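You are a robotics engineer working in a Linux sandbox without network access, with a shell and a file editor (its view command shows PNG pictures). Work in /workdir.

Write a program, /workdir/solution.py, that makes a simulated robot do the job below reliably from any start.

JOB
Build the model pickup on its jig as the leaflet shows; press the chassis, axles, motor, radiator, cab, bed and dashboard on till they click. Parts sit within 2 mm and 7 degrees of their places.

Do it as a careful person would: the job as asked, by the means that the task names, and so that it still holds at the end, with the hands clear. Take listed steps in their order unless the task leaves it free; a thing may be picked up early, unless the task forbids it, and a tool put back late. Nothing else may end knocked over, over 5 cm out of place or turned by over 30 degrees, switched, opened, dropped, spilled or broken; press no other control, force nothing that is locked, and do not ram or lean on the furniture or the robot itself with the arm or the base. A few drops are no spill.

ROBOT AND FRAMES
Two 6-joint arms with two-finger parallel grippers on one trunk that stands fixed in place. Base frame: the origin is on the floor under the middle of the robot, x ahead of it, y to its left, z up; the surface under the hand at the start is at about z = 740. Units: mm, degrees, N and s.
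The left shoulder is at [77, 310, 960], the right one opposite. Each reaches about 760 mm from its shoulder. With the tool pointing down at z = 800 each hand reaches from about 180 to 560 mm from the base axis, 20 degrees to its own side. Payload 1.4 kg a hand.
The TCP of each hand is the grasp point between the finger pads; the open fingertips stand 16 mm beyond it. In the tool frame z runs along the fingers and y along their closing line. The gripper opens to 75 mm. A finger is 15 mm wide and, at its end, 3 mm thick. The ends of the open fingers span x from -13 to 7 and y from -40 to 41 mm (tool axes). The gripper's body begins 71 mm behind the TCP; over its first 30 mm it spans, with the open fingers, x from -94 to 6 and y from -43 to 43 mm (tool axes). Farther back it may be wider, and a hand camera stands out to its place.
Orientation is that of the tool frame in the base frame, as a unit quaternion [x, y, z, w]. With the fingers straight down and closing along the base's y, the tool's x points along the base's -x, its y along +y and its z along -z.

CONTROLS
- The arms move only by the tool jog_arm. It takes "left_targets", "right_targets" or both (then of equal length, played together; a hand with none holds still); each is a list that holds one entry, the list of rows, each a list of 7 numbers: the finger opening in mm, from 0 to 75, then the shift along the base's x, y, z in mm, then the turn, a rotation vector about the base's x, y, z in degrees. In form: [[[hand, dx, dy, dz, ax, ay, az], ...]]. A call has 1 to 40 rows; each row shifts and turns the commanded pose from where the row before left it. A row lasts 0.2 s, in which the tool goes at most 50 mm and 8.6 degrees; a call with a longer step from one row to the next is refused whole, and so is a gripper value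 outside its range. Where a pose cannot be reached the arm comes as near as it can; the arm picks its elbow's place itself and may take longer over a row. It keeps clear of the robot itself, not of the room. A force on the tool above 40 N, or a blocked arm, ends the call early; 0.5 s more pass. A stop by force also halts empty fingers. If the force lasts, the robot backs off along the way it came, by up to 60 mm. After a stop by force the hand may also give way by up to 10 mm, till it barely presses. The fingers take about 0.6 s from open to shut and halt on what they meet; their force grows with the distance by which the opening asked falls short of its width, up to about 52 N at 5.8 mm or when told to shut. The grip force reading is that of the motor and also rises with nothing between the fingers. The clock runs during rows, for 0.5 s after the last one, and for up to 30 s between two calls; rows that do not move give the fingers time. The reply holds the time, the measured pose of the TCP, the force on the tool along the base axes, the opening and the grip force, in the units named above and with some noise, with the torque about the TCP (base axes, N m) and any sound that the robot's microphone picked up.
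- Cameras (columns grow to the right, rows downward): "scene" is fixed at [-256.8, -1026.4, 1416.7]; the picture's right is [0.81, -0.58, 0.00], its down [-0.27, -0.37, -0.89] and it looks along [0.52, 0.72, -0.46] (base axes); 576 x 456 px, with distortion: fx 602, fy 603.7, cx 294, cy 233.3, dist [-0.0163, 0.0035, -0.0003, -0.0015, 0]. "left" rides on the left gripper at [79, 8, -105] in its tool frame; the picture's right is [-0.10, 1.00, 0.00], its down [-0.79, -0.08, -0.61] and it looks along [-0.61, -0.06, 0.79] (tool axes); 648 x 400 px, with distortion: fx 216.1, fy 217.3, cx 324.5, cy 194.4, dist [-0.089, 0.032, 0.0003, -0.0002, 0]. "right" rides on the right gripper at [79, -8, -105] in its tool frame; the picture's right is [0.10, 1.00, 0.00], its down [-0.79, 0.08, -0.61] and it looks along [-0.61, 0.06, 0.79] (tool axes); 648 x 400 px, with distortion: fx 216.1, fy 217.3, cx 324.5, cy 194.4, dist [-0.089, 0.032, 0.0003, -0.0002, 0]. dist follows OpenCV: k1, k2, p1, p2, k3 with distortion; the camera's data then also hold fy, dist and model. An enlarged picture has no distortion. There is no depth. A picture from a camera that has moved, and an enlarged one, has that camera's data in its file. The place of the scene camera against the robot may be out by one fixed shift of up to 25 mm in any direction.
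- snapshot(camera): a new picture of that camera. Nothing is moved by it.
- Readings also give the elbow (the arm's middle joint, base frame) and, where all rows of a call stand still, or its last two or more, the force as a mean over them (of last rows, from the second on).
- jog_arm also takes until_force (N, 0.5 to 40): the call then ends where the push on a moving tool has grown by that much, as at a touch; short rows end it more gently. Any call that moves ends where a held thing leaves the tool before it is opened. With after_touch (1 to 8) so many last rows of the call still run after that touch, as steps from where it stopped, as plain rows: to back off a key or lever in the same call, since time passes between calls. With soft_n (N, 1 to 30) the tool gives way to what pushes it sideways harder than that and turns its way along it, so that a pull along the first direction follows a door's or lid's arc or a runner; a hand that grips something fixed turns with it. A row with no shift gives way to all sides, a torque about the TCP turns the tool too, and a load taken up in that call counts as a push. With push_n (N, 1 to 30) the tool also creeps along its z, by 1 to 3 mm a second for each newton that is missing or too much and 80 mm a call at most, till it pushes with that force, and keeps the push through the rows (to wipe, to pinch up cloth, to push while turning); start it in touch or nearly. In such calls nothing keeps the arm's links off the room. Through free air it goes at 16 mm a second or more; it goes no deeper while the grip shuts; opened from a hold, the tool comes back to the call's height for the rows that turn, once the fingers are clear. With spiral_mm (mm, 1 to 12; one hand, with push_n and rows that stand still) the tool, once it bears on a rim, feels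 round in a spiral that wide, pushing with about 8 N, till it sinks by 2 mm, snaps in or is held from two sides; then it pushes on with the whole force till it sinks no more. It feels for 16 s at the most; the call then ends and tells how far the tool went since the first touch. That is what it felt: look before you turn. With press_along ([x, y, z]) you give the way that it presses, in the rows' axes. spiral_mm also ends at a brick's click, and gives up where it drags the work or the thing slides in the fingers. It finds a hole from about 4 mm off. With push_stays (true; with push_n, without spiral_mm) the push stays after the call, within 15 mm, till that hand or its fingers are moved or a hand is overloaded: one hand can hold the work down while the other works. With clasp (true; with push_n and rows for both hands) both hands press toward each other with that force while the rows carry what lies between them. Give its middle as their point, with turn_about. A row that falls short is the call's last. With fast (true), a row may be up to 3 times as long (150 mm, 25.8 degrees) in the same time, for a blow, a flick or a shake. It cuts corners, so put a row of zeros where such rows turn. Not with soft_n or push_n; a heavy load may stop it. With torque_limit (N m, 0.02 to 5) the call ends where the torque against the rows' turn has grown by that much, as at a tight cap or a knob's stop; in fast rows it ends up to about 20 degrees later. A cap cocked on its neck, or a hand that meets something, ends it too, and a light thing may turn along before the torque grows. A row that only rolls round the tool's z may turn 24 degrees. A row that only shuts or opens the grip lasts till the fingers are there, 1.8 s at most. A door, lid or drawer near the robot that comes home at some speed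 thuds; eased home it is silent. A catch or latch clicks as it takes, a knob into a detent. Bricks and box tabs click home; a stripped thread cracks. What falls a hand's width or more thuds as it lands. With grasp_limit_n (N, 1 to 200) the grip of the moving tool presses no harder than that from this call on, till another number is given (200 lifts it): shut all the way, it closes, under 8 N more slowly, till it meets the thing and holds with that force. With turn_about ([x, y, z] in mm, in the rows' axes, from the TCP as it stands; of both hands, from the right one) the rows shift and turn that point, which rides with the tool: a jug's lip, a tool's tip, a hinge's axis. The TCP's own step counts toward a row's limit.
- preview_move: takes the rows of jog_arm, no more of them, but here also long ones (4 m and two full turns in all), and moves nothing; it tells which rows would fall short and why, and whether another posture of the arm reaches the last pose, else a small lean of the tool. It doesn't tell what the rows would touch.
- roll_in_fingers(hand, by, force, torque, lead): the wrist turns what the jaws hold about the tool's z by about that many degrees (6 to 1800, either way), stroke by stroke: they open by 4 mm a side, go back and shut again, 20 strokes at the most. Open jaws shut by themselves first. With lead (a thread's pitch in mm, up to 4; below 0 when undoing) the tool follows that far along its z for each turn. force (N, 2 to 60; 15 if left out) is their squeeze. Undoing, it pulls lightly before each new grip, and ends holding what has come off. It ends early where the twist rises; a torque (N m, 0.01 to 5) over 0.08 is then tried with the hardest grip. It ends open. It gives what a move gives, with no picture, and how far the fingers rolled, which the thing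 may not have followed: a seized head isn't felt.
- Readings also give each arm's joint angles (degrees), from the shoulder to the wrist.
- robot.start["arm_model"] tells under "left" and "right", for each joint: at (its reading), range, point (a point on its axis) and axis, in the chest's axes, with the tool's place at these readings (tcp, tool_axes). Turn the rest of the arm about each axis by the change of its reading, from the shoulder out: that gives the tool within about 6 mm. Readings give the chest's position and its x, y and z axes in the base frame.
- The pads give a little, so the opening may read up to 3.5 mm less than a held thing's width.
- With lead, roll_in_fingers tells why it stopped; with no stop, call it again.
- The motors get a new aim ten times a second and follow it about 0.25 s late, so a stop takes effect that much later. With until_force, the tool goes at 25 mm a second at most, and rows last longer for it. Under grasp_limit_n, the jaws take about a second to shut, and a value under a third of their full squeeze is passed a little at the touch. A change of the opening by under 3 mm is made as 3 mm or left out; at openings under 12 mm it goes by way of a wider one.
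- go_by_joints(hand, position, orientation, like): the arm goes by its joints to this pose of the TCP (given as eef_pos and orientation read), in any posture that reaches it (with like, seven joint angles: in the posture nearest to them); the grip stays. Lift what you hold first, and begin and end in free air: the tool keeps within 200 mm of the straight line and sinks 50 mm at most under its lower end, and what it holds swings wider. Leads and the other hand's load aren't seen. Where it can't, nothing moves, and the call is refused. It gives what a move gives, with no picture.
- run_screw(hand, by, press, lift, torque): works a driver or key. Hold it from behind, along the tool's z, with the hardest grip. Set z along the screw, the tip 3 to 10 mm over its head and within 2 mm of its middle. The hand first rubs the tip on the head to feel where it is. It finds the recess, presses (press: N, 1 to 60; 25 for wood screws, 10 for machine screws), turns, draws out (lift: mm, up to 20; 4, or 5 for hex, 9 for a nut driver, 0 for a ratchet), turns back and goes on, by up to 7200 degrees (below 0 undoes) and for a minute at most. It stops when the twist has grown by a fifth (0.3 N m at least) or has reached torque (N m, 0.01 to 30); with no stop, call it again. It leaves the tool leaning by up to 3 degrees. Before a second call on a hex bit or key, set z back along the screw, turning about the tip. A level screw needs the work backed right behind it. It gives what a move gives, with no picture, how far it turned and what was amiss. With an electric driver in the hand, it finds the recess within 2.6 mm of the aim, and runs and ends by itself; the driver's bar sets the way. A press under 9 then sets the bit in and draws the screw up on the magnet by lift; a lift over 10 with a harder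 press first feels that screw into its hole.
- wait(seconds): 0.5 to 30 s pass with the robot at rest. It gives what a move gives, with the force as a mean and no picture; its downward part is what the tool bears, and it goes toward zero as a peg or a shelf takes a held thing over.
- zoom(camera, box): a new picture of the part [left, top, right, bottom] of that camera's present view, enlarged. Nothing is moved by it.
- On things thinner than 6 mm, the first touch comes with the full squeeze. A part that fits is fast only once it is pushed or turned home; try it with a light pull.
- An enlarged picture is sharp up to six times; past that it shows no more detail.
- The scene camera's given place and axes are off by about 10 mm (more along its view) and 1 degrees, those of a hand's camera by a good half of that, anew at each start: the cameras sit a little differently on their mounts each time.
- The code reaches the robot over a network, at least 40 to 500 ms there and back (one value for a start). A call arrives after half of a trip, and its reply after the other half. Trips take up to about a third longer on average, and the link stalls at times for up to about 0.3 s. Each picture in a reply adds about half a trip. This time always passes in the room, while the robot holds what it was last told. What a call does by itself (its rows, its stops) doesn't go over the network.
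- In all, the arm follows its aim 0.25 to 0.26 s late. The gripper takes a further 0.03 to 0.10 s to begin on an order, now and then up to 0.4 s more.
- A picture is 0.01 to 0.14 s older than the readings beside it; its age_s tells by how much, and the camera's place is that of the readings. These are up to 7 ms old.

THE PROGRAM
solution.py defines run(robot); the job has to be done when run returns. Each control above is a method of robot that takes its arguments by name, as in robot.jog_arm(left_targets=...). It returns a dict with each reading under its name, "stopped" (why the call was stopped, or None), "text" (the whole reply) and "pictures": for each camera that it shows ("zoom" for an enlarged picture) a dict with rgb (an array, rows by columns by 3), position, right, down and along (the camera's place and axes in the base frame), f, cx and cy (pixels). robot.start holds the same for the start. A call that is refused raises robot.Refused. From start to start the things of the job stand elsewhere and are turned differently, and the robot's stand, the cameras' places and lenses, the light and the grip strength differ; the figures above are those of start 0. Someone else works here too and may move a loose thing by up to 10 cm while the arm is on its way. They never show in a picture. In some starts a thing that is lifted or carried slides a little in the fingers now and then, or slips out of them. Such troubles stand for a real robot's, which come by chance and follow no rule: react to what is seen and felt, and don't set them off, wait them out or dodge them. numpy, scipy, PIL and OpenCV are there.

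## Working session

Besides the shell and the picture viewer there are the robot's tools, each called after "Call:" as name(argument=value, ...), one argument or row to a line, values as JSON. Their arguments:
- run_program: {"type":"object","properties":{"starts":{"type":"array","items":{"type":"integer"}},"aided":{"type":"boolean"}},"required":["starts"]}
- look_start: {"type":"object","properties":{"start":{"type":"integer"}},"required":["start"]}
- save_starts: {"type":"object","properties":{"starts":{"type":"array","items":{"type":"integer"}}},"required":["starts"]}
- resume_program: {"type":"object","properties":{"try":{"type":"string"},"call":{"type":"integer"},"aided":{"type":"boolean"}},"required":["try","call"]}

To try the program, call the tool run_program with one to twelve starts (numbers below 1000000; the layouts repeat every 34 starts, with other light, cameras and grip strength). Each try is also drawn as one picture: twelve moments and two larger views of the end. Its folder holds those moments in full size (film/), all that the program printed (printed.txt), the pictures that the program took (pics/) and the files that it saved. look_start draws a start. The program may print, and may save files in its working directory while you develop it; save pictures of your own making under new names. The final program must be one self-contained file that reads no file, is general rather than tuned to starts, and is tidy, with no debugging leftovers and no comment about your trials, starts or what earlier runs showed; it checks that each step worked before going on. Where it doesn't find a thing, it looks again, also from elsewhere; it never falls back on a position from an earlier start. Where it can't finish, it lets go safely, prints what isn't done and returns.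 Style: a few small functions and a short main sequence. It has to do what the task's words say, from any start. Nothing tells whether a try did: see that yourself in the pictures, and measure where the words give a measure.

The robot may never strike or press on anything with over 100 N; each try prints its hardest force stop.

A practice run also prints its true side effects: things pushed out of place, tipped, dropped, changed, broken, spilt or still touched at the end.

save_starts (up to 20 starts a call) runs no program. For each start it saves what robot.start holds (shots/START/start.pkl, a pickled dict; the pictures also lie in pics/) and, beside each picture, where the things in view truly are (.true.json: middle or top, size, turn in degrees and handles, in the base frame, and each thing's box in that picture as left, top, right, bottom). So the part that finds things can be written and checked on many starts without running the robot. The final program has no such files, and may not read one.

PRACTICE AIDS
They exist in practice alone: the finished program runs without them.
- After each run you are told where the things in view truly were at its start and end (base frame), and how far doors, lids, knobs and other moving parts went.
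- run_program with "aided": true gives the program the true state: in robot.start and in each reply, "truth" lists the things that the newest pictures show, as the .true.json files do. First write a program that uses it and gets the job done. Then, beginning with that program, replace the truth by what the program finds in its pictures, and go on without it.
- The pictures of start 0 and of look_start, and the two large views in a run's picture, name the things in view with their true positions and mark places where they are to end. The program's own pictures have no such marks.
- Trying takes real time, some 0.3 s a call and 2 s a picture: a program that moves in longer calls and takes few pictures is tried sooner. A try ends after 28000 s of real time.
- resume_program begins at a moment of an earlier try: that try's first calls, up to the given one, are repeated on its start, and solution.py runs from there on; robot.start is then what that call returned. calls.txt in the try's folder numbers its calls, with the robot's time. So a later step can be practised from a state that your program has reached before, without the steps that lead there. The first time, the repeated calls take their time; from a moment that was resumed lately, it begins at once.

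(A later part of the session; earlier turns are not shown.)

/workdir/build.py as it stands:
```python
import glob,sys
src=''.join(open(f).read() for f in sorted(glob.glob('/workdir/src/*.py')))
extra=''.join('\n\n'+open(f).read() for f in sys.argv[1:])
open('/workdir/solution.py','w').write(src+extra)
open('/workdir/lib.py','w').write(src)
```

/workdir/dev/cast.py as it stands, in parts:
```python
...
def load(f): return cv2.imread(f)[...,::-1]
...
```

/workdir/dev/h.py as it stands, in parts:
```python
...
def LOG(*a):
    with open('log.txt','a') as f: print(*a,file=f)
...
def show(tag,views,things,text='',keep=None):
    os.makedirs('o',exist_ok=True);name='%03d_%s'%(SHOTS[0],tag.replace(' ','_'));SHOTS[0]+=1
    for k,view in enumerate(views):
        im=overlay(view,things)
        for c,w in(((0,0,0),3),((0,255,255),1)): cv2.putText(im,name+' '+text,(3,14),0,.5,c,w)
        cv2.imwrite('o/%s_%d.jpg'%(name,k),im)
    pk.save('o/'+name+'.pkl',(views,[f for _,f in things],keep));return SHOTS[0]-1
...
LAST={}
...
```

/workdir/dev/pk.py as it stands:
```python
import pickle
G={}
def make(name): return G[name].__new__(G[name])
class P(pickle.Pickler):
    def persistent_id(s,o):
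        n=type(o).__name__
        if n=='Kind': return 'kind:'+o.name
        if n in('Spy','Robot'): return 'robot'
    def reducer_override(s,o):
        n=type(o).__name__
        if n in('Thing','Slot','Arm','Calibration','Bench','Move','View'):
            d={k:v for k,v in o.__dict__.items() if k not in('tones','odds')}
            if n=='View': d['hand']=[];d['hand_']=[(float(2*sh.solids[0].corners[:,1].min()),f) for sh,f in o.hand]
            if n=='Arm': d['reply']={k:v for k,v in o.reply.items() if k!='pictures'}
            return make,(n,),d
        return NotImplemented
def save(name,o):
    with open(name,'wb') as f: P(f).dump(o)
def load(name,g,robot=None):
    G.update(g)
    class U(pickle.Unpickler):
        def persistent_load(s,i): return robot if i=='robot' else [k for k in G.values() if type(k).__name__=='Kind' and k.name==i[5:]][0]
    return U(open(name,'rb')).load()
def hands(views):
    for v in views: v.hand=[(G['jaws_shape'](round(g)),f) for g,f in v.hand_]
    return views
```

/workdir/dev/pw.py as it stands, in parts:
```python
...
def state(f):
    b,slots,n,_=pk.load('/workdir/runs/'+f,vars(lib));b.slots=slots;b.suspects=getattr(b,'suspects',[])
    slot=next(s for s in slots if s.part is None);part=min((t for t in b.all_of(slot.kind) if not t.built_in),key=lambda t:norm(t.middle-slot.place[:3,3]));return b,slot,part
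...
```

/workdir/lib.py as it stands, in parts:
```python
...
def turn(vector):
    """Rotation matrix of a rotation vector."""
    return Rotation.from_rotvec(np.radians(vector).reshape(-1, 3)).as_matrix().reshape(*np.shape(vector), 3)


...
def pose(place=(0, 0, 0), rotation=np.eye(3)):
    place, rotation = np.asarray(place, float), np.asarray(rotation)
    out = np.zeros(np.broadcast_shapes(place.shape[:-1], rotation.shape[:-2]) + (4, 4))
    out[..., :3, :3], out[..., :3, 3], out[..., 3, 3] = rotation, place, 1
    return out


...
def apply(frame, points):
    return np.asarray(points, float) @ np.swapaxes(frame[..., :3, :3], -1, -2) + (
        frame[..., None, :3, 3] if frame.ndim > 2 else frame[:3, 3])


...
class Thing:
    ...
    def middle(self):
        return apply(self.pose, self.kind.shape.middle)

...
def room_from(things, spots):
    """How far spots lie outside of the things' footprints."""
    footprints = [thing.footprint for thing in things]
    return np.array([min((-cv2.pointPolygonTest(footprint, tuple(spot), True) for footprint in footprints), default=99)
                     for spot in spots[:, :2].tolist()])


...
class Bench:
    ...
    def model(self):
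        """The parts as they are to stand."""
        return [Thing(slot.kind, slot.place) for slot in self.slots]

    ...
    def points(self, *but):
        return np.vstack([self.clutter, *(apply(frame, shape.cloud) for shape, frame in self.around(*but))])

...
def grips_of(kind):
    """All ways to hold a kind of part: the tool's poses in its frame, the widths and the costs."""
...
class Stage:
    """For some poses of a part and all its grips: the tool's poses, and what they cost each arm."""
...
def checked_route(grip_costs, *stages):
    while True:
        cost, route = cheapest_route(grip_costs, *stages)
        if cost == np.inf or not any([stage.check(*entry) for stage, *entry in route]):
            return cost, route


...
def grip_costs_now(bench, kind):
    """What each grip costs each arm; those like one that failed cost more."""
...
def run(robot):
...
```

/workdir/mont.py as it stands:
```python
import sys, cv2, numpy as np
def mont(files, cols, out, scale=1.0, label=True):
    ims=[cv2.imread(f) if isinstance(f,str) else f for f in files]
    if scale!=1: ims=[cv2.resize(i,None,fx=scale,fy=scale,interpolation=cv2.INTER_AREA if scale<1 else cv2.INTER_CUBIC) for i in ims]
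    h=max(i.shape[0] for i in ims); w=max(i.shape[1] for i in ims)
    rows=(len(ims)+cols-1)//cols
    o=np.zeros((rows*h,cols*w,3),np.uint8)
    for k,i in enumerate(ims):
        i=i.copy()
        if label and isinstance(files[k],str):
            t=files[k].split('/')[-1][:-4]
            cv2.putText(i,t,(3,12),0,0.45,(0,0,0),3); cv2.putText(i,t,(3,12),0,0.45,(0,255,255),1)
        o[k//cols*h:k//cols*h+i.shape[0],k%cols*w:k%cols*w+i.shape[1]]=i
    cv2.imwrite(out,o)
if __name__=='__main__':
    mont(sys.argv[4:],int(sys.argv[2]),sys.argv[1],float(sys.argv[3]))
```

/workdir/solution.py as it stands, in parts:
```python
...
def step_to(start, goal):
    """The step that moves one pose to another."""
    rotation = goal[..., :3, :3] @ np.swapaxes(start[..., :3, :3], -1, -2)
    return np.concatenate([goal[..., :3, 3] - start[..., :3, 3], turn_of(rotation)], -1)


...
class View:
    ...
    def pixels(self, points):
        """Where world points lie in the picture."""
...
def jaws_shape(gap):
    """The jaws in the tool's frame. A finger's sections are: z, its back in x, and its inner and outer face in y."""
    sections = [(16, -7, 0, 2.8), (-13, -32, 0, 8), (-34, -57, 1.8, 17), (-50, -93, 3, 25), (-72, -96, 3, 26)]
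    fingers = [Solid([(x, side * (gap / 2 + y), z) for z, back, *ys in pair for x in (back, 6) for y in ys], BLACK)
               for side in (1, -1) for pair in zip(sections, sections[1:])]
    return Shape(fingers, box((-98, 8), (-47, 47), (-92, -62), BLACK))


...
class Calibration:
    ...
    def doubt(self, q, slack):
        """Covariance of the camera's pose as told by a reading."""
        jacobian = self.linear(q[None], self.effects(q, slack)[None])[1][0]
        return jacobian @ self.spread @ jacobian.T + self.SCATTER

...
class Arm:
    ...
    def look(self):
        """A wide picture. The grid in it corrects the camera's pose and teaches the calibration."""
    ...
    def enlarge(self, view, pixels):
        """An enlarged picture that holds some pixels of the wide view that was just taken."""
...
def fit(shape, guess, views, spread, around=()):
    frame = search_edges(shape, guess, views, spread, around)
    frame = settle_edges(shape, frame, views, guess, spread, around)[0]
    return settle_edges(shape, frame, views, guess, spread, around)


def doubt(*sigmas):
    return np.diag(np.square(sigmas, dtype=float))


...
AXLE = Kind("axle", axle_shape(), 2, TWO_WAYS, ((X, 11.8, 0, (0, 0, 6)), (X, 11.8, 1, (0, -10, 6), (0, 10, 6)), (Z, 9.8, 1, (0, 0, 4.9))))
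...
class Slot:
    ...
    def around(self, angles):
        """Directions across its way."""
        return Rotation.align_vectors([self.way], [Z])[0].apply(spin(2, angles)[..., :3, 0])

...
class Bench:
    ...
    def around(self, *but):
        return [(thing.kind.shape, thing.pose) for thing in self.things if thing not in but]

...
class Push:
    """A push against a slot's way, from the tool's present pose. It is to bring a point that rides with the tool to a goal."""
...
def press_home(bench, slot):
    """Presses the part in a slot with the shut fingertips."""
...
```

View /tmp/m.png

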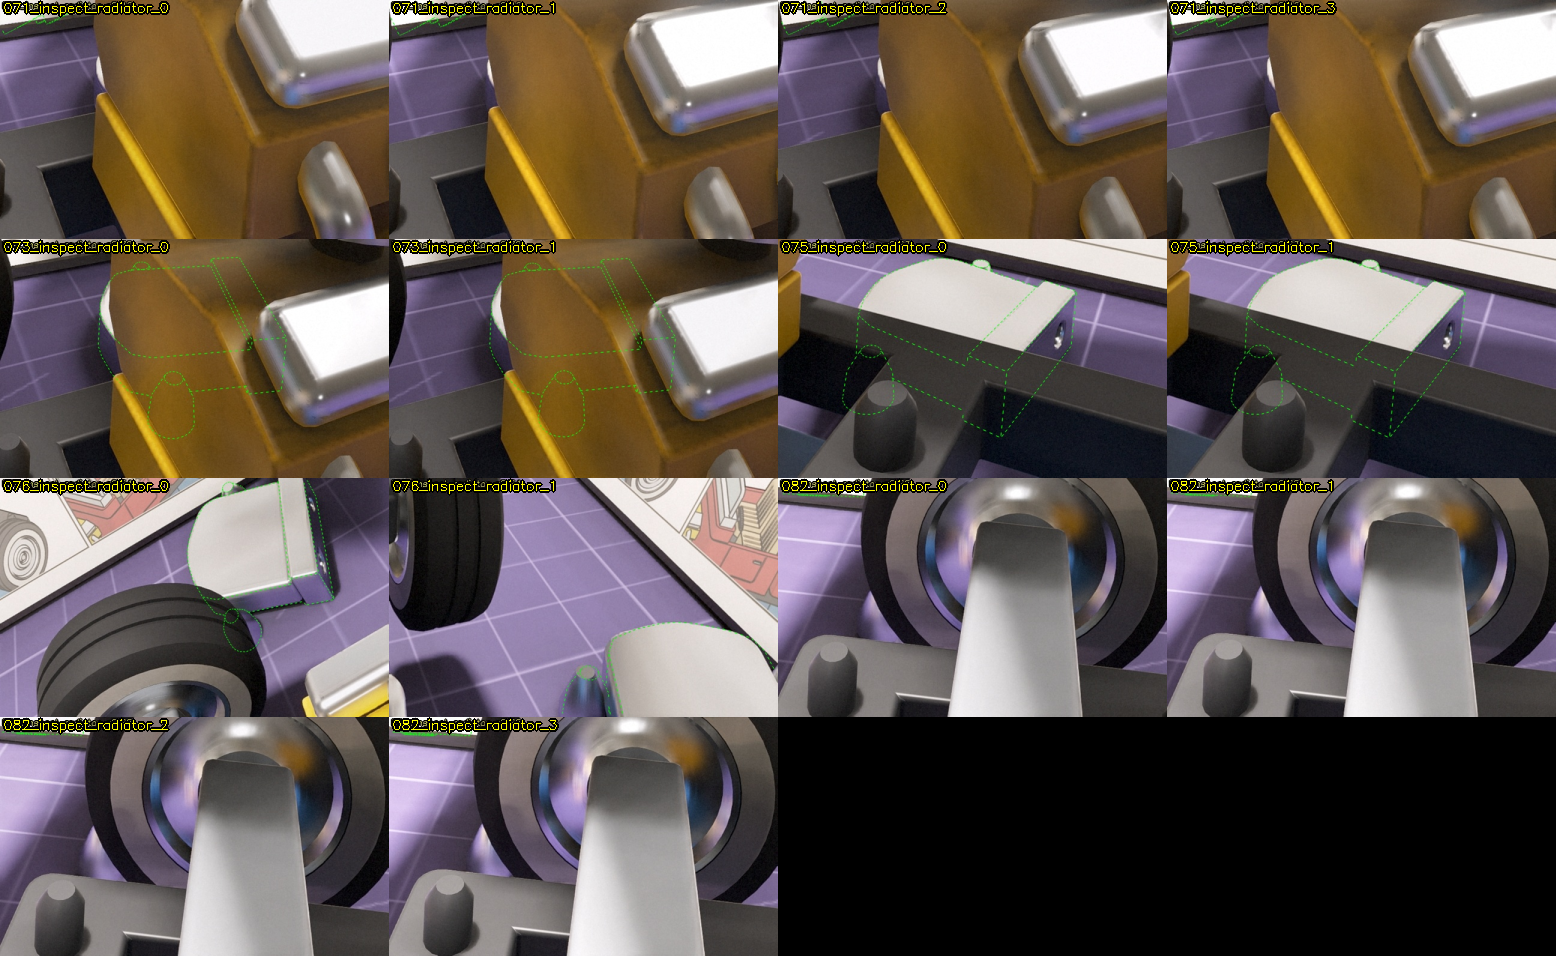

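```bash
cd /workdir && export OMP_NUM_THREADS=1 OPENBLAS_NUM_THREADS=1 && cat src/08_bench.py; ls runs/052_start23/s0*.pkl | head -3; grep "aside\|^jig" runs/052_start23/log.txt | head -5
```

```text
# ---------------------------------------------------------------- the bench and the room on it

@dataclass(eq=False)
class Thing:
    kind: Kind
    pose: np.ndarray
    quality: float = 0.0
    built_in: bool = False

    @property
    def loose(self):
        return self.kind in PARTS and not self.built_in

    @property
    def samples(self):
        """Some points all over it."""
        return apply(self.pose, self.kind.shape.cloud[::len(self.kind.shape.cloud) // 30])

    @property
    def inner(self):
        """Points just under its skin."""
        return apply(self.pose, self.kind.shape.skin[:, :3] - 1.3 * self.kind.shape.skin[:, 3:6])

    @property
    def middle(self):
        return apply(self.pose, self.kind.shape.middle)

    @property
    def evidence(self):
        """How much of the pictures it explains; parts stand upright more often than not."""
        eyes = apply(inv(self.pose), self.middle + 500 * (spin(2, [0, 120, 240]) @ spin(1, 30))[:, :3, 2])
        length = np.mean([self.kind.shape.seen_edges(eye)[:, 3].sum() for eye in eyes])
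        return (self.quality - 0.4 + 0.04 * (self.pose[2, 2] > 0.9)) * length ** 0.6

    @property
    def footprint(self):
        return cv2.convexHull(apply(self.pose, self.kind.shape.outline)[:, :2].astype(np.float32))[:, 0]

    @property
    def heights(self):
        return np.percentile(apply(self.pose, self.kind.shape.outline)[:, 2], (0, 100))


def on_mat(points, margin):
    return (abs(points[..., 0] - MAT_DEPTH / 2) < MAT_DEPTH / 2 + margin) & (abs(points[..., 1]) < MAT_HALF_WIDTH + margin)


def ground(points):
    """Height of the mat or the table under points."""
    return np.where(on_mat(points, 3), 0.0, -MAT_THICKNESS)


def room_in(shape, frame, points, reach):
    """How near the points come to a shape, up to the reach."""
    local = apply(inv(frame), points)
    near = ((local > shape.corners.min(0) - reach) & (local < shape.corners.max(0) + reach)).all(1)
    return shape.depth(local[near], reach).min(initial=reach)


def room_below(corners, frames):
    points = apply(frames, corners)
    return (points[..., 2] - ground(points)).min(-1)


def settled(kind, frame):
    """The pose in which a part comes to rest on the bare bench when it is let go in this one."""
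    rests = np.array([rest for rest, _ in kind.rests])[:, None] @ kind.turns
    up = max(rests[..., 2, :3].reshape(-1, 3), key=lambda up: up @ frame[2, :3])
    frame = stepped(kind.shape, frame, np.r_[0, 0, 0, Rotation.align_vectors([Z], [frame[:3, :3] @ up])[0].as_rotvec(degrees=True)])
    return moved(frame, -room_below(kind.shape.outline, frame) * Z)


def drop_of(thing, points):
    """How far a thing can fall before it meets the bench or the points."""
    heights = np.arange(0, room_below(thing.kind.shape.outline, thing.pose) + 2, 2)
    return next((height for height in heights if room_in(thing.kind.shape, moved(thing.pose, -height * Z), points, 2) < 1), max(heights, default=0))


def arm_balls(arm, q):
    """Middles of balls of 55 mm that cover the forearm."""
    frames = links(arm.side, q)
    elbow, wrist = (apply(arm.calibration.base, frames[k][..., :3, 3]) for k in (2, 3))
    return np.stack([wrist + share * (elbow - wrist) for share in (0, 0.25, 0.5)], -2)


def room_at_shelf(shape, frames):
    """How near a shape, in poses of the base frame, comes to the shoulders and to the shelf on which they stand."""
    x, _, z = np.moveaxis(apply(frames, shape.edges[::2, :3]), -1, 0)
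    return np.minimum(np.maximum(x - 162, z - 860), x - 130).min(-1)


def room_at_trunk(arm, tools, shape, held=np.eye(4)):
    """The same for a shape at an arm's tool: truly, and by the readings, with which the robot guards itself."""
    room = room_at_shelf(shape, inv(arm.calibration.base) @ tools @ held)
    return room if (room > 45).all() else np.minimum(room + 3, room_at_shelf(shape, links(arm.side, arm.joints(tools))[-1] @ held) - 4)


def room_from(things, spots):
    """How far spots lie outside of the things' footprints."""
    footprints = [thing.footprint for thing in things]
    return np.array([min((-cv2.pointPolygonTest(footprint, tuple(spot), True) for footprint in footprints), default=99)
                     for spot in spots[:, :2].tolist()])


def parked(arm):
    """The tool's pose, in the base frame, when the arm is out of the way."""
    return tool_down((250, -430 * arm.side, 1000))


class Bench:
    """What stands on the table, and the arms' ways over it."""
    LIFTS = ((-99, 0), *itertools.product((50, 80, 115, 150), (0, 0.2)), *itertools.product((80, 130, 180), (0.4, 0.7, 1)))

    def __init__(self, arms):
        self.arms = arms
        self.things, self.clutter, self.slots = [], np.zeros((0, 3)), []
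        self.suspects, self.failed_moves, self.truck_lost = [], [], False

    def all_of(self, kind):
        return [thing for thing in self.things if thing.kind is kind]

    @property
    def truck(self):
        """The jig and the parts on it."""
        return self.all_of(JIG) + [thing for thing in self.things if thing.built_in]

    @property
    def model(self):
        """The parts as they are to stand."""
        return [Thing(slot.kind, slot.place) for slot in self.slots]

    def move_truck(self, frame):
        jig, *parts = self.truck
        for part in parts:
            part.pose = frame @ inv(jig.pose) @ part.pose
        jig.pose = frame

    def add(self, things):
        self.things += things
        self.clutter = self.clutter[room_from(things, self.clutter) > 12]

    def missing(self, kinds):
        counts = {kind: kind.count - len(self.all_of(kind)) for kind in kinds}
        return {kind: count for kind, count in counts.items() if count > 0}

    def beside(self, thing):
        """The other things, which it cannot reach into. The wheels stand in slots of the rack."""
        return [other for other in self.things if other is not thing and (other.kind, thing.kind) != (RACK, WHEEL)]

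    def around(self, *but):
        return [(thing.kind.shape, thing.pose) for thing in self.things if thing not in but]

    def points(self, *but):
        return np.vstack([self.clutter, *(apply(frame, shape.cloud) for shape, frame in self.around(*but))])

    def room_on_way(self, arm, postures, points, shapes):
        """The least room of the arm and of the shapes at its tool in these postures."""
        tools, least = arm.calibration.tool(postures, 0), 15.0
        for tool, balls in zip(tools, arm_balls(arm, postures)):
            for shape, held in shapes:
                high = points[points[:, 2] > apply(tool @ held, shape.outline)[:, 2].min() - least]
                least = min(least, room_in(shape, tool @ held, high, least), room_below(shape.outline, tool @ held))
            high = points[points[:, 2] > balls[:, 2].min() - 70]
            least = min(least, norm(high[:, None] - balls, axis=2).min(initial=np.inf) - 55)
        return min(least, *(room_at_trunk(arm, tools, *shape).min() for shape in shapes))

    def way_to(self, arm, tool):
        """The postures on the lowest way that rises clear of things before it crosses over, or None.
        A long way leads over anything that may have been moved."""
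        points, start, goal, ways = self.points(arm.load), arm.q, arm.exact_joints(tool), []
        needed = self.room_on_way(arm, np.array([start, goal]), points, arm.shapes()) - 1
        for height, share in self.LIFTS[int(norm(step_to(arm.tool, tool)[:2]) > 60):]:
            stops = [start, *(arm.raised(q, height, share) for q in (start, goal)), goal]
            legs = [np.linspace(a, b, int(abs(b - a).max() / 2.5) + 2) for a, b in zip(stops, stops[1:])]
            if joint_margin(np.vstack(legs)).min() > min(0, joint_margin(start) - 1):
                up, over, down = (self.room_on_way(arm, leg, points, arm.shapes()) for leg in legs)
                if min(up, over, down) >= min(needed - 1, 2):
                    ways.append((max(needed - up, needed - down, (14 - over) / 4), stops))
                    if ways[-1][0] <= 0:
                        break
        if not ways:
            return None
        stops = min(ways, key=lambda way: way[0])[1]
        return [q for last, q in zip(stops, stops[1:]) if abs(q - last).max() > 0.01] or [goal]

    def travel(self, arm, tool, alone=False):
        """Moves an arm through free air to a pose, with the other one out of the way."""
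        for other in self.arms:
            if other is not arm and not alone:
                self.park(other)
        for stride in (30 if arm.load else 40, 15):
            way = self.way_to(arm, tool)
            arrived = way and arm.through(way, rest=2, stride=stride)
            if arm.held_up:
                arm.straight(moved(arm.tool, 40 * Z))
                raise Mishap("the hand has met something")
            if arrived:
                return arm.anchor()
            if room_at_trunk(arm, arm.tool, *arm.shapes()[0]) < 5:
                arm.straight(moved(arm.tool, 20 * arm.calibration.base[:3, 0]))
        raise Mishap("the arm has no free way")

    def park(self, arm):
        if norm(arm.reading[:3, 3] - parked(arm)[:3, 3]) > 50:
            self.travel(arm, arm.calibration.base @ parked(arm), alone=True)

    def vantages(self, arm, spots, distance):
        """Reachable tool poses in which the camera looks at one of the spots past the fingers, and sees some of the mat."""
        angles = np.array(list(itertools.product(range(-165, 180, 15), range(-45, 60, 15), (-30, 0, 30))))
        tools = tool_down((0, 0, 0), *angles.T)
        cameras = tools @ arm.calibration.mount
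        places = np.array(spots)[:, None] - apply(cameras, [distance * unit(np.array([0, -0.45, 1]))])[:, 0]
        tools = pose(places, tools[:, :3, :3]).reshape(-1, 4, 4)
        tools = tools[(arm.margin(tools) > 5) & ((inv(arm.calibration.base) @ tools @ arm.calibration.mount)[:, 0, 3] > 175)]
        tools = tools[room_below(hand_shape(OPEN).outline, tools) > 50]
        mat = np.array([(x, y, 0) for x in range(30, 331, 60) for y in range(-330, 331, 60)])
        return tools[worth_of_sight(tools @ arm.calibration.mount, mat)[0].sum(1) > 3]

    def go_and_look(self, arm, tools, spots, views, around=()):
        """Takes a picture from the one of the poses that adds most to what the views show of the spots."""
        cameras = tools @ arm.calibration.mount
        worth, ways = worth_of_sight(cameras, spots)
        for view in views:
            known, known_ways = worth_of_sight(view.camera[None], spots)
            worth *= 1 - 0.95 * np.minimum(known, 1) * np.exp(5 * ((ways * known_ways).sum(-1) - 1))
        worth = worth.mean(1) * (1 - abs(arm.rough_joints(tools) - arm.q).max(1, initial=0) / 600)
        points, shapes, checked = self.points(), [*arm.shapes(), (hand_shape(OPEN), pose())], set()
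        while worth.max(initial=0) > 0:
            k = worth.argmax()
            if k in checked and self.way_to(arm, tools[k]):
                self.travel(arm, tools[k])
                if arm.opening != OPEN:
                    arm.grip(OPEN)
                return arm.look()
            roomy = k not in checked and self.room_on_way(arm, arm.joints(tools[k:k + 1]), points, shapes) >= 15
            worth[k] *= roomy and min(1, 1.2 * unhidden(spots, cameras[k, :3, 3], around).mean())
            checked.add(k)
        return None


def worth_of_sight(cameras, spots):
    """How well cameras see spots (steeply, from near by, and clear of the hand), and from which directions."""
    local, ways = apply(inv(cameras), spots), unit(cameras[:, None, :3, 3] - spots)
    x, y = np.moveaxis(local[..., :2] / np.maximum(local[..., 2:], 1), -1, 0)
    free = (abs(x) < 1.4) & (y > -0.85) & (y < np.where(abs(x) > 0.9, 0.8, -0.05))
    return free * np.clip((ways[..., 2] - 0.4) / 0.35, 0, 1) * 300 / np.maximum(norm(local, axis=-1), 250), ways
runs/052_start23/s0193.pkl
runs/052_start23/s0235.pkl
runs/052_start23/s0285.pkl
jig [215.4   0.3   0. ] [-0.  0. 90.]
  aside cab right w60.0 -27/0>-60/0 [  87.4 -115.5]
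  aside radiator NONE
  aside radiator NONE
  aside radiator NONE
```

```bash
cd /workdir && export OMP_NUM_THREADS=1 OPENBLAS_NUM_THREADS=1 && cat > dev/shut.py <<'E'
"""offline: for each loose part in the first state of runs: distance from the model, cheapest grip now and at its turn. usage: shut.py run..."""
from pw import *
import glob
def cheapest(b,part,points):
    S=Stage(b,part.kind,points,part.pose@part.kind.turns[:,None]@grips_of(part.kind)[0],way=Z)
    return checked_route(grip_costs_now(b,part.kind),S,S)[0]
for r in sys.argv[1:]:
    f=sorted(glob.glob('/workdir/runs/'+r+'/s0*.pkl'))
    if not f: continue
    b,slots,n,_=pk.load(f[0],vars(lib));b.slots=slots;o=[]
    for part in [t for t in b.things if t.loose]:
        k=[s.kind for s in slots].index(part.kind);earlier=b.model[:k];d=room_from(earlier,apply(part.pose,part.kind.shape.outline)).min()
        if d<70:
            P=b.points(part);now=cheapest(b,part,P);then=cheapest(b,part,np.vstack([P,*(apply(t.pose,t.kind.shape.cloud) for t in earlier)]))
            o.append('%s(%d,%d) d%d %.0f>%.0f'%(part.kind.name,*part.middle[:2],d,now,then))
    print(r,'x%d'%-b.arms[0].calibration.base[0,3],'; '.join(o),flush=True)
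E
cd dev && python shut.py 052_start2{1,2,3,4,5} 051_start{69,70,77,82,83,84} 044_start{35,36,41,42,37,39} 045_start{43,45,46,47}
```

```text
052_start21 x219 cab(273,-173) d24 1>1; windshield(133,-14) d36 2>2
052_start22 x220 axle(136,-3) d50 2>2; motor(121,195) d61 1>1; windshield(177,-181) d60 2>2
052_start23 x315 axle(138,101) d49 3>3; motor(203,172) d26 3>3; radiator(291,24) d28 12>inf; cab(88,-115) d40 1>1
052_start24 x162 axle(227,191) d61 2>2; motor(80,157) d67 1>1; cab(269,-199) d45 1>1; dashboard(151,-182) d46 2>2
052_start25 x315 axle(285,-20) d30 9>9; motor(234,170) d25 8>8; cab(220,-209) d43 1>1
051_start69 x278 axle(135,196) d56 2>2; dashboard(135,21) d37 2>3; windshield(195,-191) d50 3>3
051_start70 x314 cab(247,-195) d31 2>2
051_start77 x168 axle(255,175) d45 2>2; axle(303,37) d55 3>3; motor(145,195) d53 1>1; cab(269,-190) d35 1>1; dashboard(132,-169) d38 2>2
051_start82 x165 axle(307,61) d63 2>2; motor(145,195) d53 1>1; cab(150,-191) d43 1>1; seat(213,181) d46 1>1; windshield(217,-216) d65 3>3
051_start83 x163 axle(242,172) d40 2>2; dashboard(305,7) d41 4>4
051_start84 x167 axle(254,174) d45 2>2; motor(120,195) d61 1>1; radiator(105,16) d57 3>3; seat(228,-203) d66 1>1
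044_start35 x276 axle(135,196) d56 2>2; dashboard(135,20) d37 2>3; windshield(195,-191) d50 3>3
044_start36 x317 cab(247,-195) d31 2>2
044_start41 x321 axle(218,160) d33 3>3; radiator(96,167) d57 3>3; seat(251,-186) d50 3>3; seat(156,41) d21 2>3; dashboard(120,-186) d59 2>2
044_start42 x273 axle(294,98) d49 5>5; axle(228,197) d55 2>2; seat(298,-43) d26 5>10
044_start37 x273 axle(284,99) d41 6>7; motor(107,-37) d42 1>1; radiator(102,103) d41 3>3; cab(269,-199) d44 1>1; dashboard(281,-138) d22 3>4
044_start39 x279 axle(291,50) d41 8>8; motor(271,200) d56 8>8; cab(241,-181) d32 1>1; seat(302,-90) d25 3>3
045_start43 x171 axle(255,174) d45 2>2; axle(303,37) d56 3>3; motor(145,194) d53 1>1; dashboard(132,-169) d38 2>2
045_start45 x223 axle(134,-37) d50 2>2; axle(239,210) d36 2>2; motor(145,195) d53 1>1; cab(138,-164) d23 1>1; seat(283,29) d27 3>4
045_start46 x216 axle(287,44) d37 4>4; radiator(128,-46) d22 4>4; cab(270,-199) d45 1>1
045_start47 x269 axle(251,175) d30 3>3; axle(143,202) d44 2>2; cab(269,-199) d44 1>1; seat(301,-53) d23 4>23
```

```bash
cd /workdir && grep -v "straight\|creep\|likeliest" runs/052_start25/log.txt | cut -c1-230 | sed -n '66,112p'; python mont.py /tmp/m.png 4 0.6 $(ls runs/052_start25/o/01[2-9]*.jpg runs/052_start25/o/02[017]*.jpg | head -16)
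```

```text
    fit 36 see_load q0.73 [ 0.4 -0.  -0.5  0.  -0.3 -0.1] 
    fit 37 see_truck q0.78 [ 0.5  0.3  0.  -0.  -0.   0. ] at slot [0.6 0.3] 
    push push_home 510 F0:5.2/1(0.0,0.1) F7:1.9/7(-0.8,-0.3) F10:1.6/10(-0.9,-0.5) F15:0.6/15*(-1.4,-0.3) F0:0.7/-3*(-0.5,-0.0) eased 0.7
STEP 3 wheel call 512 clock 813 real 445
  inspect 38 wheel True q0.73 [192.2 301.4  27. ] up1.00  [ 0.2  0.3 -0.2 -0.2  0.1  0.2] 2 views 11s 
  plan wheel left w46.0 o[14, 14] 0/10>0/10 last m42,18 1.6s
    fit 39 grasp q0.79 [0.  0.1 0.3 0.  0.  0.2] 
    fit 40 see_load q0.80 [ 0.3  0.3  0.3 -0.  -0.2  0.1] 
    picked 542 gap 44.9 held [-0.5  0.2 -1.  -0.  -0.1 -0.1]
    fit 41 see_load q0.83 [-0.1 -0.  -0.   0.   0.2 -0. ] 
    fit 42 see_truck q0.74 [ 0.3 -0.3  0.   0.   0.  -0.3] at slot [ 0.7 -0.2] 
    push push_home 556 F0:16.5/5(-0.3,1.1) F2:2.8/6(-0.3,2.9) F2:-0.3/6(0.5,2.5) F4:-0.5/8(0.9,2.1) F0:-0.4/3(0.1,2.0) eased -0.4
    fit 43 push_home q0.80 [-0.1 -0.4  2.1 -0.   0.9 -0.2] 
    fit 44 see_truck q0.72 [ 0.4 -0.2  0.   0.  -0.   0.2] at slot [ 0.1 -0.3] 
    fit 45 height_in q0.81 [-1.7  0.3 -1.1 -0.1 -4.8 -0.9] 
  inspect 46 wheel True q0.78 [172.6  98.6  45.3] up0.99 ASKEW [-1.2  0.2 -2.2 -5.1 -4.4 -1.3] 3 views 12s 
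STEP 4 wheel call 583 clock 920 real 493
  inspect 47 wheel True q0.76 [236.7 300.9  27.3] up1.00  [-1.3 -0.2  0.1  0.1 -1.   0.5] 2 views 7s 
  plan wheel left w46.0 o[14, 14] 0/30>8/33 last m62,38 1.4s
    fit 48 grasp q0.84 [-0.5  0.1  0.   0.   0.2 -0. ] 
    fit 49 see_load q0.85 [ 0.6  0.2  0.3  0.   0.  -0.1] 
    picked 607 gap 44.7 held [ 0.5  0.2 -1.1  0.   0.2  0.1]
    fit 50 see_load q0.82 [ 0.5 -0.1 -0.  -0.  -1.3  0.3] 
    fit 51 see_truck q0.61 [-0.4  0.   0.   0.   0.  -0.1] at slot [-0.2 -0. ] 
      608 travel rows 12 dt 3.4 aim [21.2 66.6 45.9 33.9 88.4 26. ] lead [ 0.22  1.22 -0.04 -0.29  0.04  0.23] off [ 2.6  1.5 11.9] F [ 3.7 -1.3  2.7]
      616 enter rows 5 dt 3.9 aim [21.3 64.6 49.8 32.1 88.5 26.1] lead [0.3  0.92 0.12 1.16 0.25 0.35] off [ 7.8 -0.1 12.3] F [ 3.6 -1.   1.7]
      616 enter rows 5 dt 3.9 aim [21.3 64.6 49.8 32.1 88.5 26.1] lead [0.3  0.92 0.12 1.16 0.25 0.35] off [ 7.8 -0.1 12.3] F [ 3.6 -1.   1.7]
    fit 52 see_load q0.82 [ 0.5 -0.1 -0.  -0.  -1.4  0.3] 
    fit 53 see_truck q0.61 [-0.5  0.  -0.   0.  -0.  -0.2] at slot [-0.2 -0.1] 
      625 enter rows 7 dt 2.3 aim [21.1 66.4 46.4 33.8 88.3 26. ] lead [-0.    1.05  0.    0.36  0.15 -0.13] off [ 3.7 -2.  11.6] F [-4.5  2.3  1.8]
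      629 enter rows 5 dt 3.9 aim [20.9 66.3 45.9 35.5 87.7 25.8] lead [0.12 0.2  1.4  0.64 0.43 0.03] off [ 8.6 -3.2 11.8] F [14.7 -6.5  0.5]
      629 enter rows 5 dt 3.9 aim [20.9 66.3 45.9 35.5 87.7 25.8] lead [0.12 0.2  1.4  0.64 0.43 0.03] off [ 8.6 -3.2 11.8] F [14.7 -6.5  0.5]
    fit 54 see_load q0.82 [-0.   0.   0.  -0.  -0.1 -0. ] 
    fit 55 see_truck q0.60 [-0.1 -0.1 -0.   0.  -0.  -0.1] at slot [ 0.  -0.2] 
      633 enter rows 7 dt 2.3 aim [20.8 68.3 42.1 37.5 87.7 25.6] lead [-0.26  0.93  0.12 -0.32  0.44 -0.32] off [-0.1 -4.6 10. ] F [-3.9  0.8  1.4]
      639 enter rows 5 dt 3.9 aim [21.  66.6 45.4 35.8 87.9 25.9] lead [-0.02 -0.19  1.73  0.18  0.75 -0.12] off [ 6.3 -5.   9.2] F [ 4. -2.  2.]
      639 enter rows 5 dt 3.9 aim [21.  66.6 45.4 35.8 87.9 25.9] lead [-0.02 -0.19  1.73  0.18  0.75 -0.12] off [ 6.3 -5.   9.2] F [ 4. -2.  2.]
    fit 56 see_load q0.82 [ 0.  0.  0. -0. -0. -0.] 
    fit 57 see_truck q0.61 [-0.  0. -0.  0.  0.  0.] at slot [-0.  0.] 
      643 enter rows 6 dt 2.1 aim [20.9 68.7 41.3 37.9 87.8 25.7] lead [-0.22  0.83  0.1  -0.52  0.34 -0.24] off [-0.8 -3.4  8.5] F [-3.2  1.4  1.8]
      647 enter rows 6 dt 4.1 aim [20.8 66.5 45.8 35.7 87.9 25.8] lead [-0.23  0.15  0.81  0.77  0.6  -0.11] off [ 4.8 -6.4  8. ] F [-9.2  2.5  1.7]
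      647 enter rows 6 dt 4.1 aim [20.8 66.5 45.8 35.7 87.9 25.8] lead [-0.23  0.15  0.81  0.77  0.6  -0.11] off [ 4.8 -6.4  8. ] F [-9.2  2.5  1.7]
    fit 58 see_load q0.83 [-0.   0.  -0.  -0.   0.1 -0. ] 
    fit 59 see_truck q0.60 [ 0.2 -0.1  0.   0.   0.   0.1] at slot [-0.  0.] 
      651 enter rows 6 dt 2.1 aim [20.7 68.3 42.  37.5 87.7 25.6] lead [-0.28  0.71  0.21 -0.62  0.24 -0.2 ] off [-1.1 -3.6  7.7] F [ 2.4 -2.  -0.7]
      655 enter rows 5 dt 3.9 aim [21.2 66.2 45.8 35.8 88.1 26. ] lead [ 0.09 -0.46  1.57  0.12  0.55  0.15] off [ 5.6 -2.7  5.2] F [ 5.5 -1.9  0.4]
      655 enter rows 5 dt 3.9 aim [21.2 66.2 45.8 35.8 88.1 26. ] lead [ 0.09 -0.46  1.57  0.12  0.55  0.15] off [ 5.6 -2.7  5.2] F [ 5.5 -1.9  0.4]
```

View /tmp/m.png

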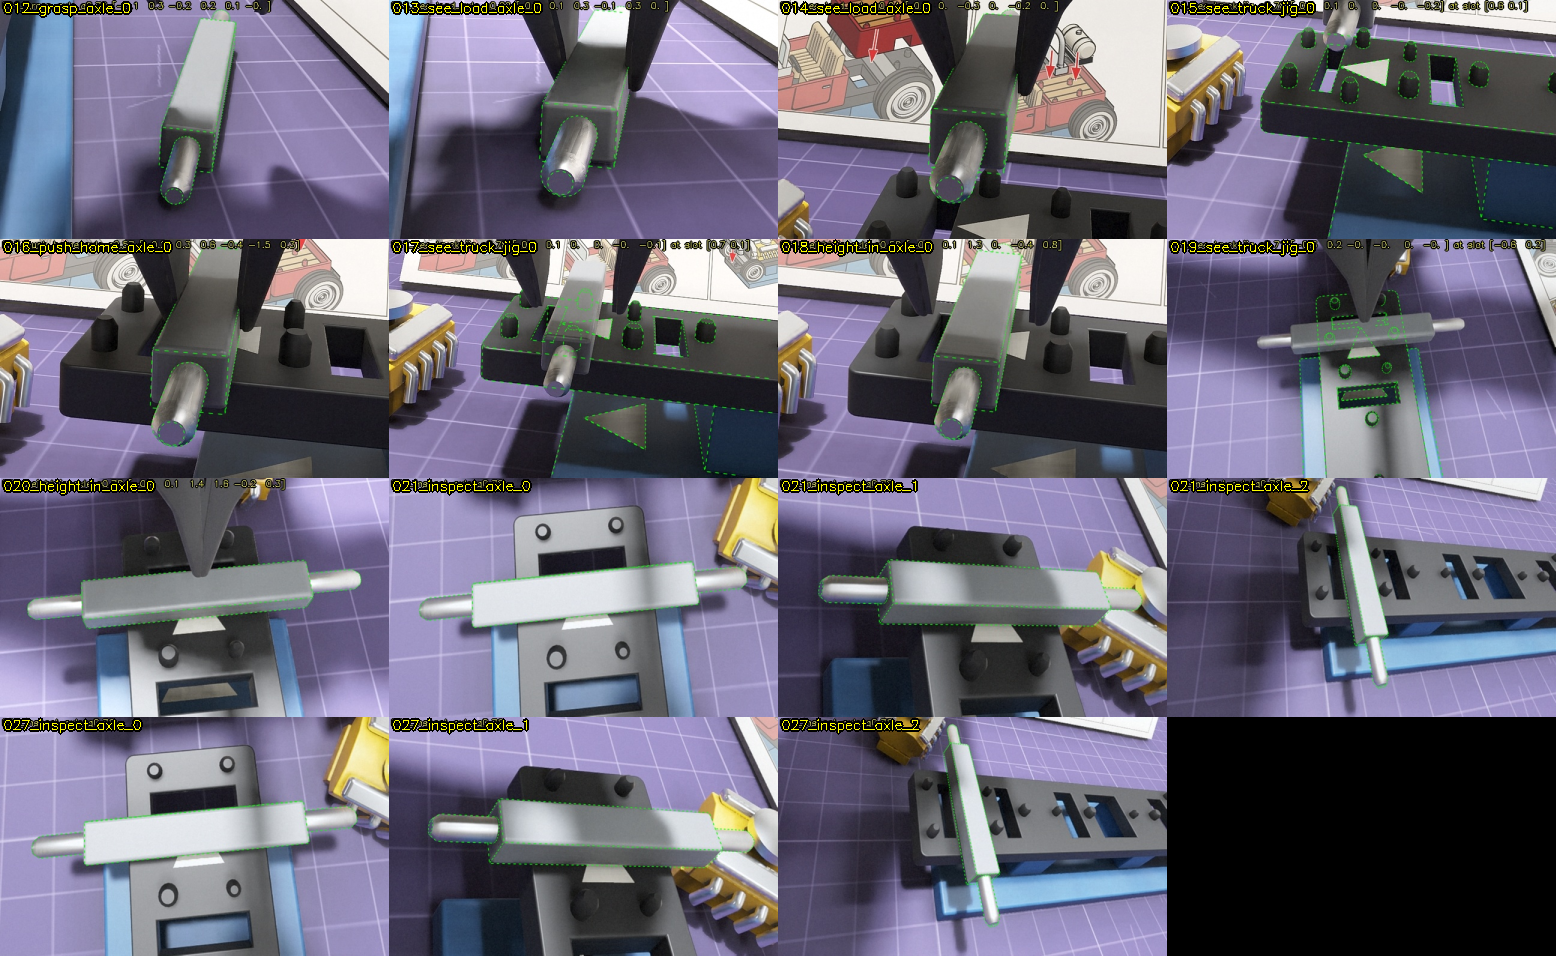

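```bash
cd /workdir && for f in runs/04[4-9]*/log.txt runs/05*/log.txt; do grep -v "straight\|creep\|rows" $f | grep -A1 "PRESS" | grep -v "^--" | paste - - | sed "s#^#$(echo $f | cut -c6-16) #; s/push press_home [0-9]*//; s/  */ /g" ; done | cut -c1-250 | head -40
```

```text
051_start69 PRESS axle right -75/0 [ 0. -0. -1.] 1s	 F0:0.6/1(-0.0,-0.9) F10:0.6/9(-0.9,-0.9) F15:-0.2/15*(-0.8,-1.6) F0:1.7/-2*(-2.4,-0.5) eased 1.7
051_start82 PRESS bed right 135/0 [-0. 0. -1.] 2s	 F0:1.3/0(-0.7,-0.1) F10:0.4/9(-2.9,-0.1) F15:0.3/15(-3.2,0.6) F20:-0.6/20*(-3.4,0.4) F0:1.9/-0*(-0.9,0.1) eased 1.9
052_start21 PRESS bed right -75/0 [ 0. -0. -1.] 1s	 F0:0.3/2(-0.3,0.4) F10:1.0/12(-0.6,-0.9) F15:1.0/17(-0.9,-1.0) F20:0.6/21*(-1.4,-1.8) F0:-0.1/-0*(-2.4,0.3) eased -0.1
052_start22 PRESS axle right 120/0 [-0. 0. -1.] 1s	 F0:-0.0/1(0.2,0.5) F10:-0.4/12(-0.7,1.1) F15:-1.4/16*(-1.2,1.1) F0:0.7/-0*(-1.5,-0.1) eased 0.7
052_start22 PRESS bed right -60/0 [ 0. -0. -1.] 1s	 F0:-0.2/1(-0.6,-0.7) F10:-0.2/10(-0.9,-1.4) F15:0.1/17(-0.8,-1.1) F20:-0.8/22*(-1.1,-1.2) F0:1.2/1*(-2.0,-0.6) eased 1.2
052_start25 PRESS axle left 90/10 [-0. -0.2 -1. ] 0s	 F0:-0.4/0(-0.7,-0.6) F10:-1.8/10(-1.9,2.1) F15:-2.0/15(-2.5,2.7) F20:-2.6/20(-3.8,3.4) F25:-4.3/23(-5.5,4.3) F0:0.4/-0(-0.9,0.0) eased 0.4
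052_start25 PRESS axle left 90/10 [-0. -0.2 -1. ] 0s	 F0:0.2/1(-0.1,-0.6) F10:-1.8/9(-1.4,2.0) F15:-2.3/14(-2.6,2.6) F20:-2.5/19(-2.8,3.2) F25:-4.4/25(-4.6,4.2) F0:2.7/-1(0.3,-1.1) eased 2.7
052_start25 PRESS axle left 90/10 [-0. -0.2 -1. ] 0s	 F0:0.5/0(0.9,-0.4) F10:-1.9/10(-0.8,2.1) F15:-2.0/16(-0.8,2.7) F20:-3.0/20(-2.1,3.5) F0:0.1/0(0.3,-0.4) eased 0.1
```

```bash
cd /workdir && for f in runs/049*/log.txt runs/05*/log.txt; do awk -v r=$(echo $f | cut -c6-16) '/^STEP/{s=$2" "$3} /plan /{p=$3" "$7" "$9} /push push_home/&&(s~/^[12] axle/){sub(/ *push push_home [0-9]* /,"");sub(/ F0:[^ ]* eased.*/,"");print r,s,p,$0}' $f; done | cut -c1-220; sed -n '/^def jig_shape/,/^def wheel_shape/p' src/04_parts.py
```

```text
051_start69 1 axle left -18/10>0/10 m58,26 F0:4.2/0(-0.4,0.1) F7:2.1/6(-1.1,0.5) F10:1.7/12(-1.1,0.5) F15:0.5/16*(-1.9,0.7)
051_start69 2 axle left 10/40>0/40 m62,17 F0:5.3/1(0.6,-0.1) F7:0.6/7(-1.2,1.0) F10:-0.9/12(-1.5,1.2) F15:-2.7/15(-3.2,2.4) F20:0.3/2(0.9,1.9)
051_start70 1 axle left -87/20>0/20 m56,31 F0:4.5/1(-0.9,-0.0) F7:1.7/6(-2.0,0.4) F10:1.7/11(-1.8,0.4) F15:0.5/14*(-2.7,0.7)
051_start70 2 axle right 30/20>0/20 m49,32 F0:4.3/-0(-0.7,-0.3) F7:0.4/7(-2.0,-0.2) F10:0.0/12(-1.9,-0.1) F15:-1.3/16*(-2.7,-0.2)
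051_start77 1 axle left 0/2>0/0 m28,19 F0:4.0/1(0.1,0.2) F7:2.0/7(-0.4,1.0) F10:2.4/10(-0.1,1.0) F15:1.8/15*(-0.6,0.7)
051_start77 2 axle right 84/10>0/10 m28,52 F0:3.9/1(-0.6,-0.1) F7:2.3/7(-1.5,-0.4) F10:2.5/11(-1.7,-0.5) F15:2.0/16*(-1.9,-0.7)
051_start82 1 axle left -90/0>0/0 m31,38 F0:4.5/1(-0.6,0.0) F7:1.9/6(-0.5,0.5) F10:1.7/12(-0.1,0.6) F15:1.2/17*(0.1,1.2)
051_start82 2 axle left 1/11>0/10 m61,34 F0:5.6/0(-0.5,-0.1) F7:1.8/6(-1.0,0.4) F10:1.5/11(-1.1,-0.1) F15:0.7/15*(-1.8,-0.0)
051_start83 1 axle left 5/0>0/0 m43,35 F0:5.2/1(0.2,0.4) F7:1.9/6(-0.5,0.5) F10:1.7/11(-0.5,0.8) F15:1.5/16*(-0.3,0.8)
051_start83 2 axle left 0/11>0/10 m61,22 F0:5.8/0(0.7,-0.7) F7:1.1/6(-0.4,0.4) F10:0.6/10(-0.7,0.5) F15:-0.6/15*(-1.2,0.4)
051_start84 1 axle left 0/1>0/0 m41,35 F0:5.6/1(0.5,-0.1) F7:1.7/6(0.4,0.3) F10:1.7/11(0.6,0.5) F15:1.0/15*(0.8,0.5)
051_start84 2 axle left 0/10>0/10 m61,25 F0:4.4/1(-0.1,-0.3) F7:1.3/6(-0.9,0.4) F10:1.3/11(-1.3,0.7) F15:0.2/16*(-1.4,0.6)
052_start21 1 axle left 30/10>0/10 m53,31 F0:4.7/0(-0.6,0.2) F7:1.8/6(-0.9,0.7) F10:1.7/9(-1.2,0.8) F15:0.8/14*(-1.4,0.9)
052_start21 2 axle right 1/40>0/40 m9,43 F0:8.4/9(1.3,0.5) F7:3.9/11(-1.2,0.1) F7:1.9/12*(-1.7,0.2)
052_start22 1 axle left -89/0>0/0 m38,27 F0:4.8/0(-0.2,0.6) F7:2.0/7(-0.1,0.6) F10:2.0/10(-0.1,0.7) F15:1.2/14*(-0.0,1.0)
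052_start22 2 axle left -19/20>0/20 m64,17 F0:4.7/0(0.1,0.6) F7:0.6/6(-1.9,0.1) F10:-0.0/9(-2.5,0.2) F15:-0.9/15(-3.6,0.6) F20:-1.3/19(-5.0,0.7) F25:-3.4/25(-7.4,2.1)
052_start23 1 axle right 90/30>0/30 m47,31 F0:6.0/1(0.3,0.1) F7:1.4/7(-2.2,0.4) F10:1.0/12(-2.7,0.4) F15:-0.2/16*(-4.6,-0.4)
052_start23 2 axle right 89/10>0/10 m52,25 F0:5.6/1(0.6,-0.3) F7:1.5/7(-1.4,0.6) F10:1.2/12(-1.6,0.6) F15:0.4/16*(-2.3,1.4)
052_start24 1 axle left 0/1>0/0 m45,35 F0:4.8/2(-0.0,-0.2) F7:1.7/6(-0.1,-0.1) F10:0.7/11*(0.1,0.0)
052_start24 2 axle left 0/10>0/10 m59,21 F0:5.7/1(-0.0,-0.2) F7:1.0/5(-0.7,0.3) F10:0.6/10(-0.9,0.3) F15:-0.1/14*(-1.3,0.6)
052_start25 1 axle right 73/40>0/40 m15,26 F0:5.9/1(1.0,0.4) F7:0.5/8(-1.4,-0.5) F10:-0.4/11(-1.9,-0.2) F15:-2.5/16(-3.7,-1.0) F20:0.1/-1(0.3,-0.8)
052_start25 2 axle right 90/10>0/10 m49,18 F0:5.2/1(0.0,0.1) F7:1.9/7(-0.8,-0.3) F10:1.6/10(-0.9,-0.5) F15:0.6/15*(-1.4,-0.3)
def jig_shape():
    return Shape(box((-99.6, 99.6), (-34.8, 34.8), (0, 10), BLUE), box((33.5, 56.9), (-19.8, 19.8), (10, 32.1), BLUE),
                 box((-56.9, -33.2), (-19.8, 19.8), (10, 32.1), BLUE), pegs(32.1, GREY, (45.2, 0, 2.8), (-44.8, 0, 2.1)),
                 prism([(74, 13), (74, -13), (94.2, 0)], 2, (10, 10.15), WHITE))


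def chassis_shape():
    bars = [(-93.8, -81), (-63.2, -28.4), (2, 13.7), (29.4, 65), (74.4, 103.8)]
    studs = [(x, side * y, 2.4) for x, y in ((117, 12), (-117, 12), (98.1, 16), (-88, 16)) for side in (1, -1)]
    keys = [(81.1, 10, 2.9), (81.1, -10, 2), (59, 0, 2.9), (35, 0, 2), (7.9, 0, 2.9), (-34.1, 0, 2), (-56.5, 0, 2.9), (-102, 0, 2)]
    return Shape(prism(rounded((-123, -97.8), (-21.8, 21.8), (3, 0)), 2, (0, 10), BLACK),
                 prism(rounded((110.3, 123), (-21.8, 21.8), (0, 3)), 2, (0, 10), BLACK),
                 *(box((-97.8, 110.3), ys, (0, 10), BLACK) for ys in ((-21.8, -14.2), (14.2, 21.8))),
                 *(box(xs, (-14.2, 14.2), (0, 10), BLACK) for xs in bars), pegs(10, BLACK, *studs, *keys),
                 prism([(88, 8), (88, -8), (103.7, 0)], 2, (10, 10.15), WHITE))


def axle_shape():
    return Shape(box((-5.9, 5.9), (-33.7, 33.7), (0, 9.8), GREY),
                 *(lathe((0, 0, 5.2), way, [(33.7, 3), (48.1, 3), (50.1, 1.7)], CHROME) for way in (Y, -Y)))


def wheel_shape():
```

```bash
cd /workdir && export OMP_NUM_THREADS=1 OPENBLAS_NUM_THREADS=1 && ls runs/052_start25/s0*.pkl | head -8 | tr '\n' ' '; cat > dev/x20.py <<'E'
def experiment(b,slots):
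    slot=slots[1];LAST['slot']=slot;LAST['b']=b;a=b.arms[0]
    old=Push.aim
    def aim(p,h,force=0,*x,**k):
        old(p,h,force,*x,**k);arm=p.arm;v=arm.look();c=arm.enlarge(v,v.pixels(apply(slot.place,np.array([30*X,55*Y,-30*X,-55*Y]))))
        f,_,q=fit(AXLE.shape,slot.place,[c],doubt(1,1,2.5,2,2,2),b.around(slot.part))
        n=show('peek',[c],[(AXLE.shape,slot.place),(jaws_shape(0),arm.tool)],'F%d'%force);LOG('   peek',n,force,'axle',step_to(slot.place,f),'q%.2f'%q,'tip',p.off,'F',arm.force,v.sure)
    Push.aim=aim
    press_home(b,slot);LOG('clicked',slot.clicked)
E
python build.py dev/h.py dev/x20.py && python -m py_compile solution.py
```

```text
runs/052_start25/s0192.pkl runs/052_start25/s0235.pkl runs/052_start25/s0274.pkl runs/052_start25/s0277.pkl runs/052_start25/s0296.pkl runs/052_start25/s0324.pkl runs/052_start25/s0342.pkl runs/052_start25/s0370.pkl 
```

```bash
cd /workdir && echo '{"state":"052_start25/s0277.pkl","last":-1,"do":"experiment(b,slots)"}' > dev/arg.json
```

```text
(no output)
```

Call:
resume_program(
  try="052_start25",
  call=277,
)

```text
start 25: the program ran to its end; ended at 535 s after 56 calls; force stops 0; side effects: none; picture: runs/057_start25/film.png
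truly, at the start (base frame, mm): chrome truck bumper middle [327.0, 245.0, 751.0], turned -17.0 degrees; whitewall wheel middle [484.0, 261.0, 773.0], turned -90.0 degrees; whitewall wheel middle [530.0, 261.0, 773.0], turned -90.0 degrees; chrome truck bumper middle [396.0, 230.0, 754.0], turned -90.0 degrees; whitewall wheel middle [576.0, 261.0, 773.0], turned -90.0 degrees; whitewall wheel middle [622.0, 261.0, 773.0], turned -90.0 degrees; tan bucket seat middle [613.0, -170.0, 763.0], turned 62.0 degrees; tan bucket seat middle [436.0, -290.0, 763.0], turned 136.0 degrees; chrome windshield middle [358.0, -133.0, 761.0], turned 141.0 degrees; chrome roll bar middle [382.0, -344.0, 769.0], turned -124.0 degrees; white fuel tank middle [523.0, -399.0, 760.0], turned -113.0 degrees; black chassis middle [423.0, -40.0, 754.0], turned -90.0 degrees; gray axle middle [623.0, -61.0, 751.0], turned -19.0 degrees; gray axle middle [623.0, 192.0, 751.0], turned -88.0 degrees; yellow truck motor middle [572.0, 130.0, 765.0], turned 171.0 degrees; chrome radiator shell middle [358.0, 167.0, 753.0], turned -56.0 degrees
truly, at the end (base frame, mm): chrome truck bumper middle [327.0, 245.0, 751.0], turned -17.0 degrees; whitewall wheel middle [484.0, 261.0, 773.0], turned -90.0 degrees; whitewall wheel middle [530.0, 261.0, 773.0], turned -90.0 degrees; chrome truck bumper middle [396.0, 230.0, 754.0], turned -90.0 degrees; whitewall wheel middle [576.0, 261.0, 773.0], turned -90.0 degrees; whitewall wheel middle [622.0, 261.0, 773.0], turned -90.0 degrees; tan bucket seat middle [501.0, -328.0, 763.0], turned 32.0 degrees; tan bucket seat middle [436.0, -290.0, 763.0], turned 136.0 degrees; chrome windshield middle [358.0, -133.0, 761.0], turned 141.0 degrees; chrome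 roll bar middle [382.0, -344.0, 769.0], turned -124.0 degrees; white fuel tank middle [523.0, -399.0, 760.0], turned -113.0 degrees; black chassis middle [553.0, -40.0, 786.0], turned -90.0 degrees; gray axle middle [553.0, 58.0, 794.0], turned -90.0 degrees; gray axle middle [623.0, 192.0, 751.0], turned -88.0 degrees; yellow truck motor middle [572.0, 130.0, 765.0], turned 171.0 degrees; chrome radiator shell middle [358.0, 167.0, 753.0], turned -56.0 degrees
dev stop
```

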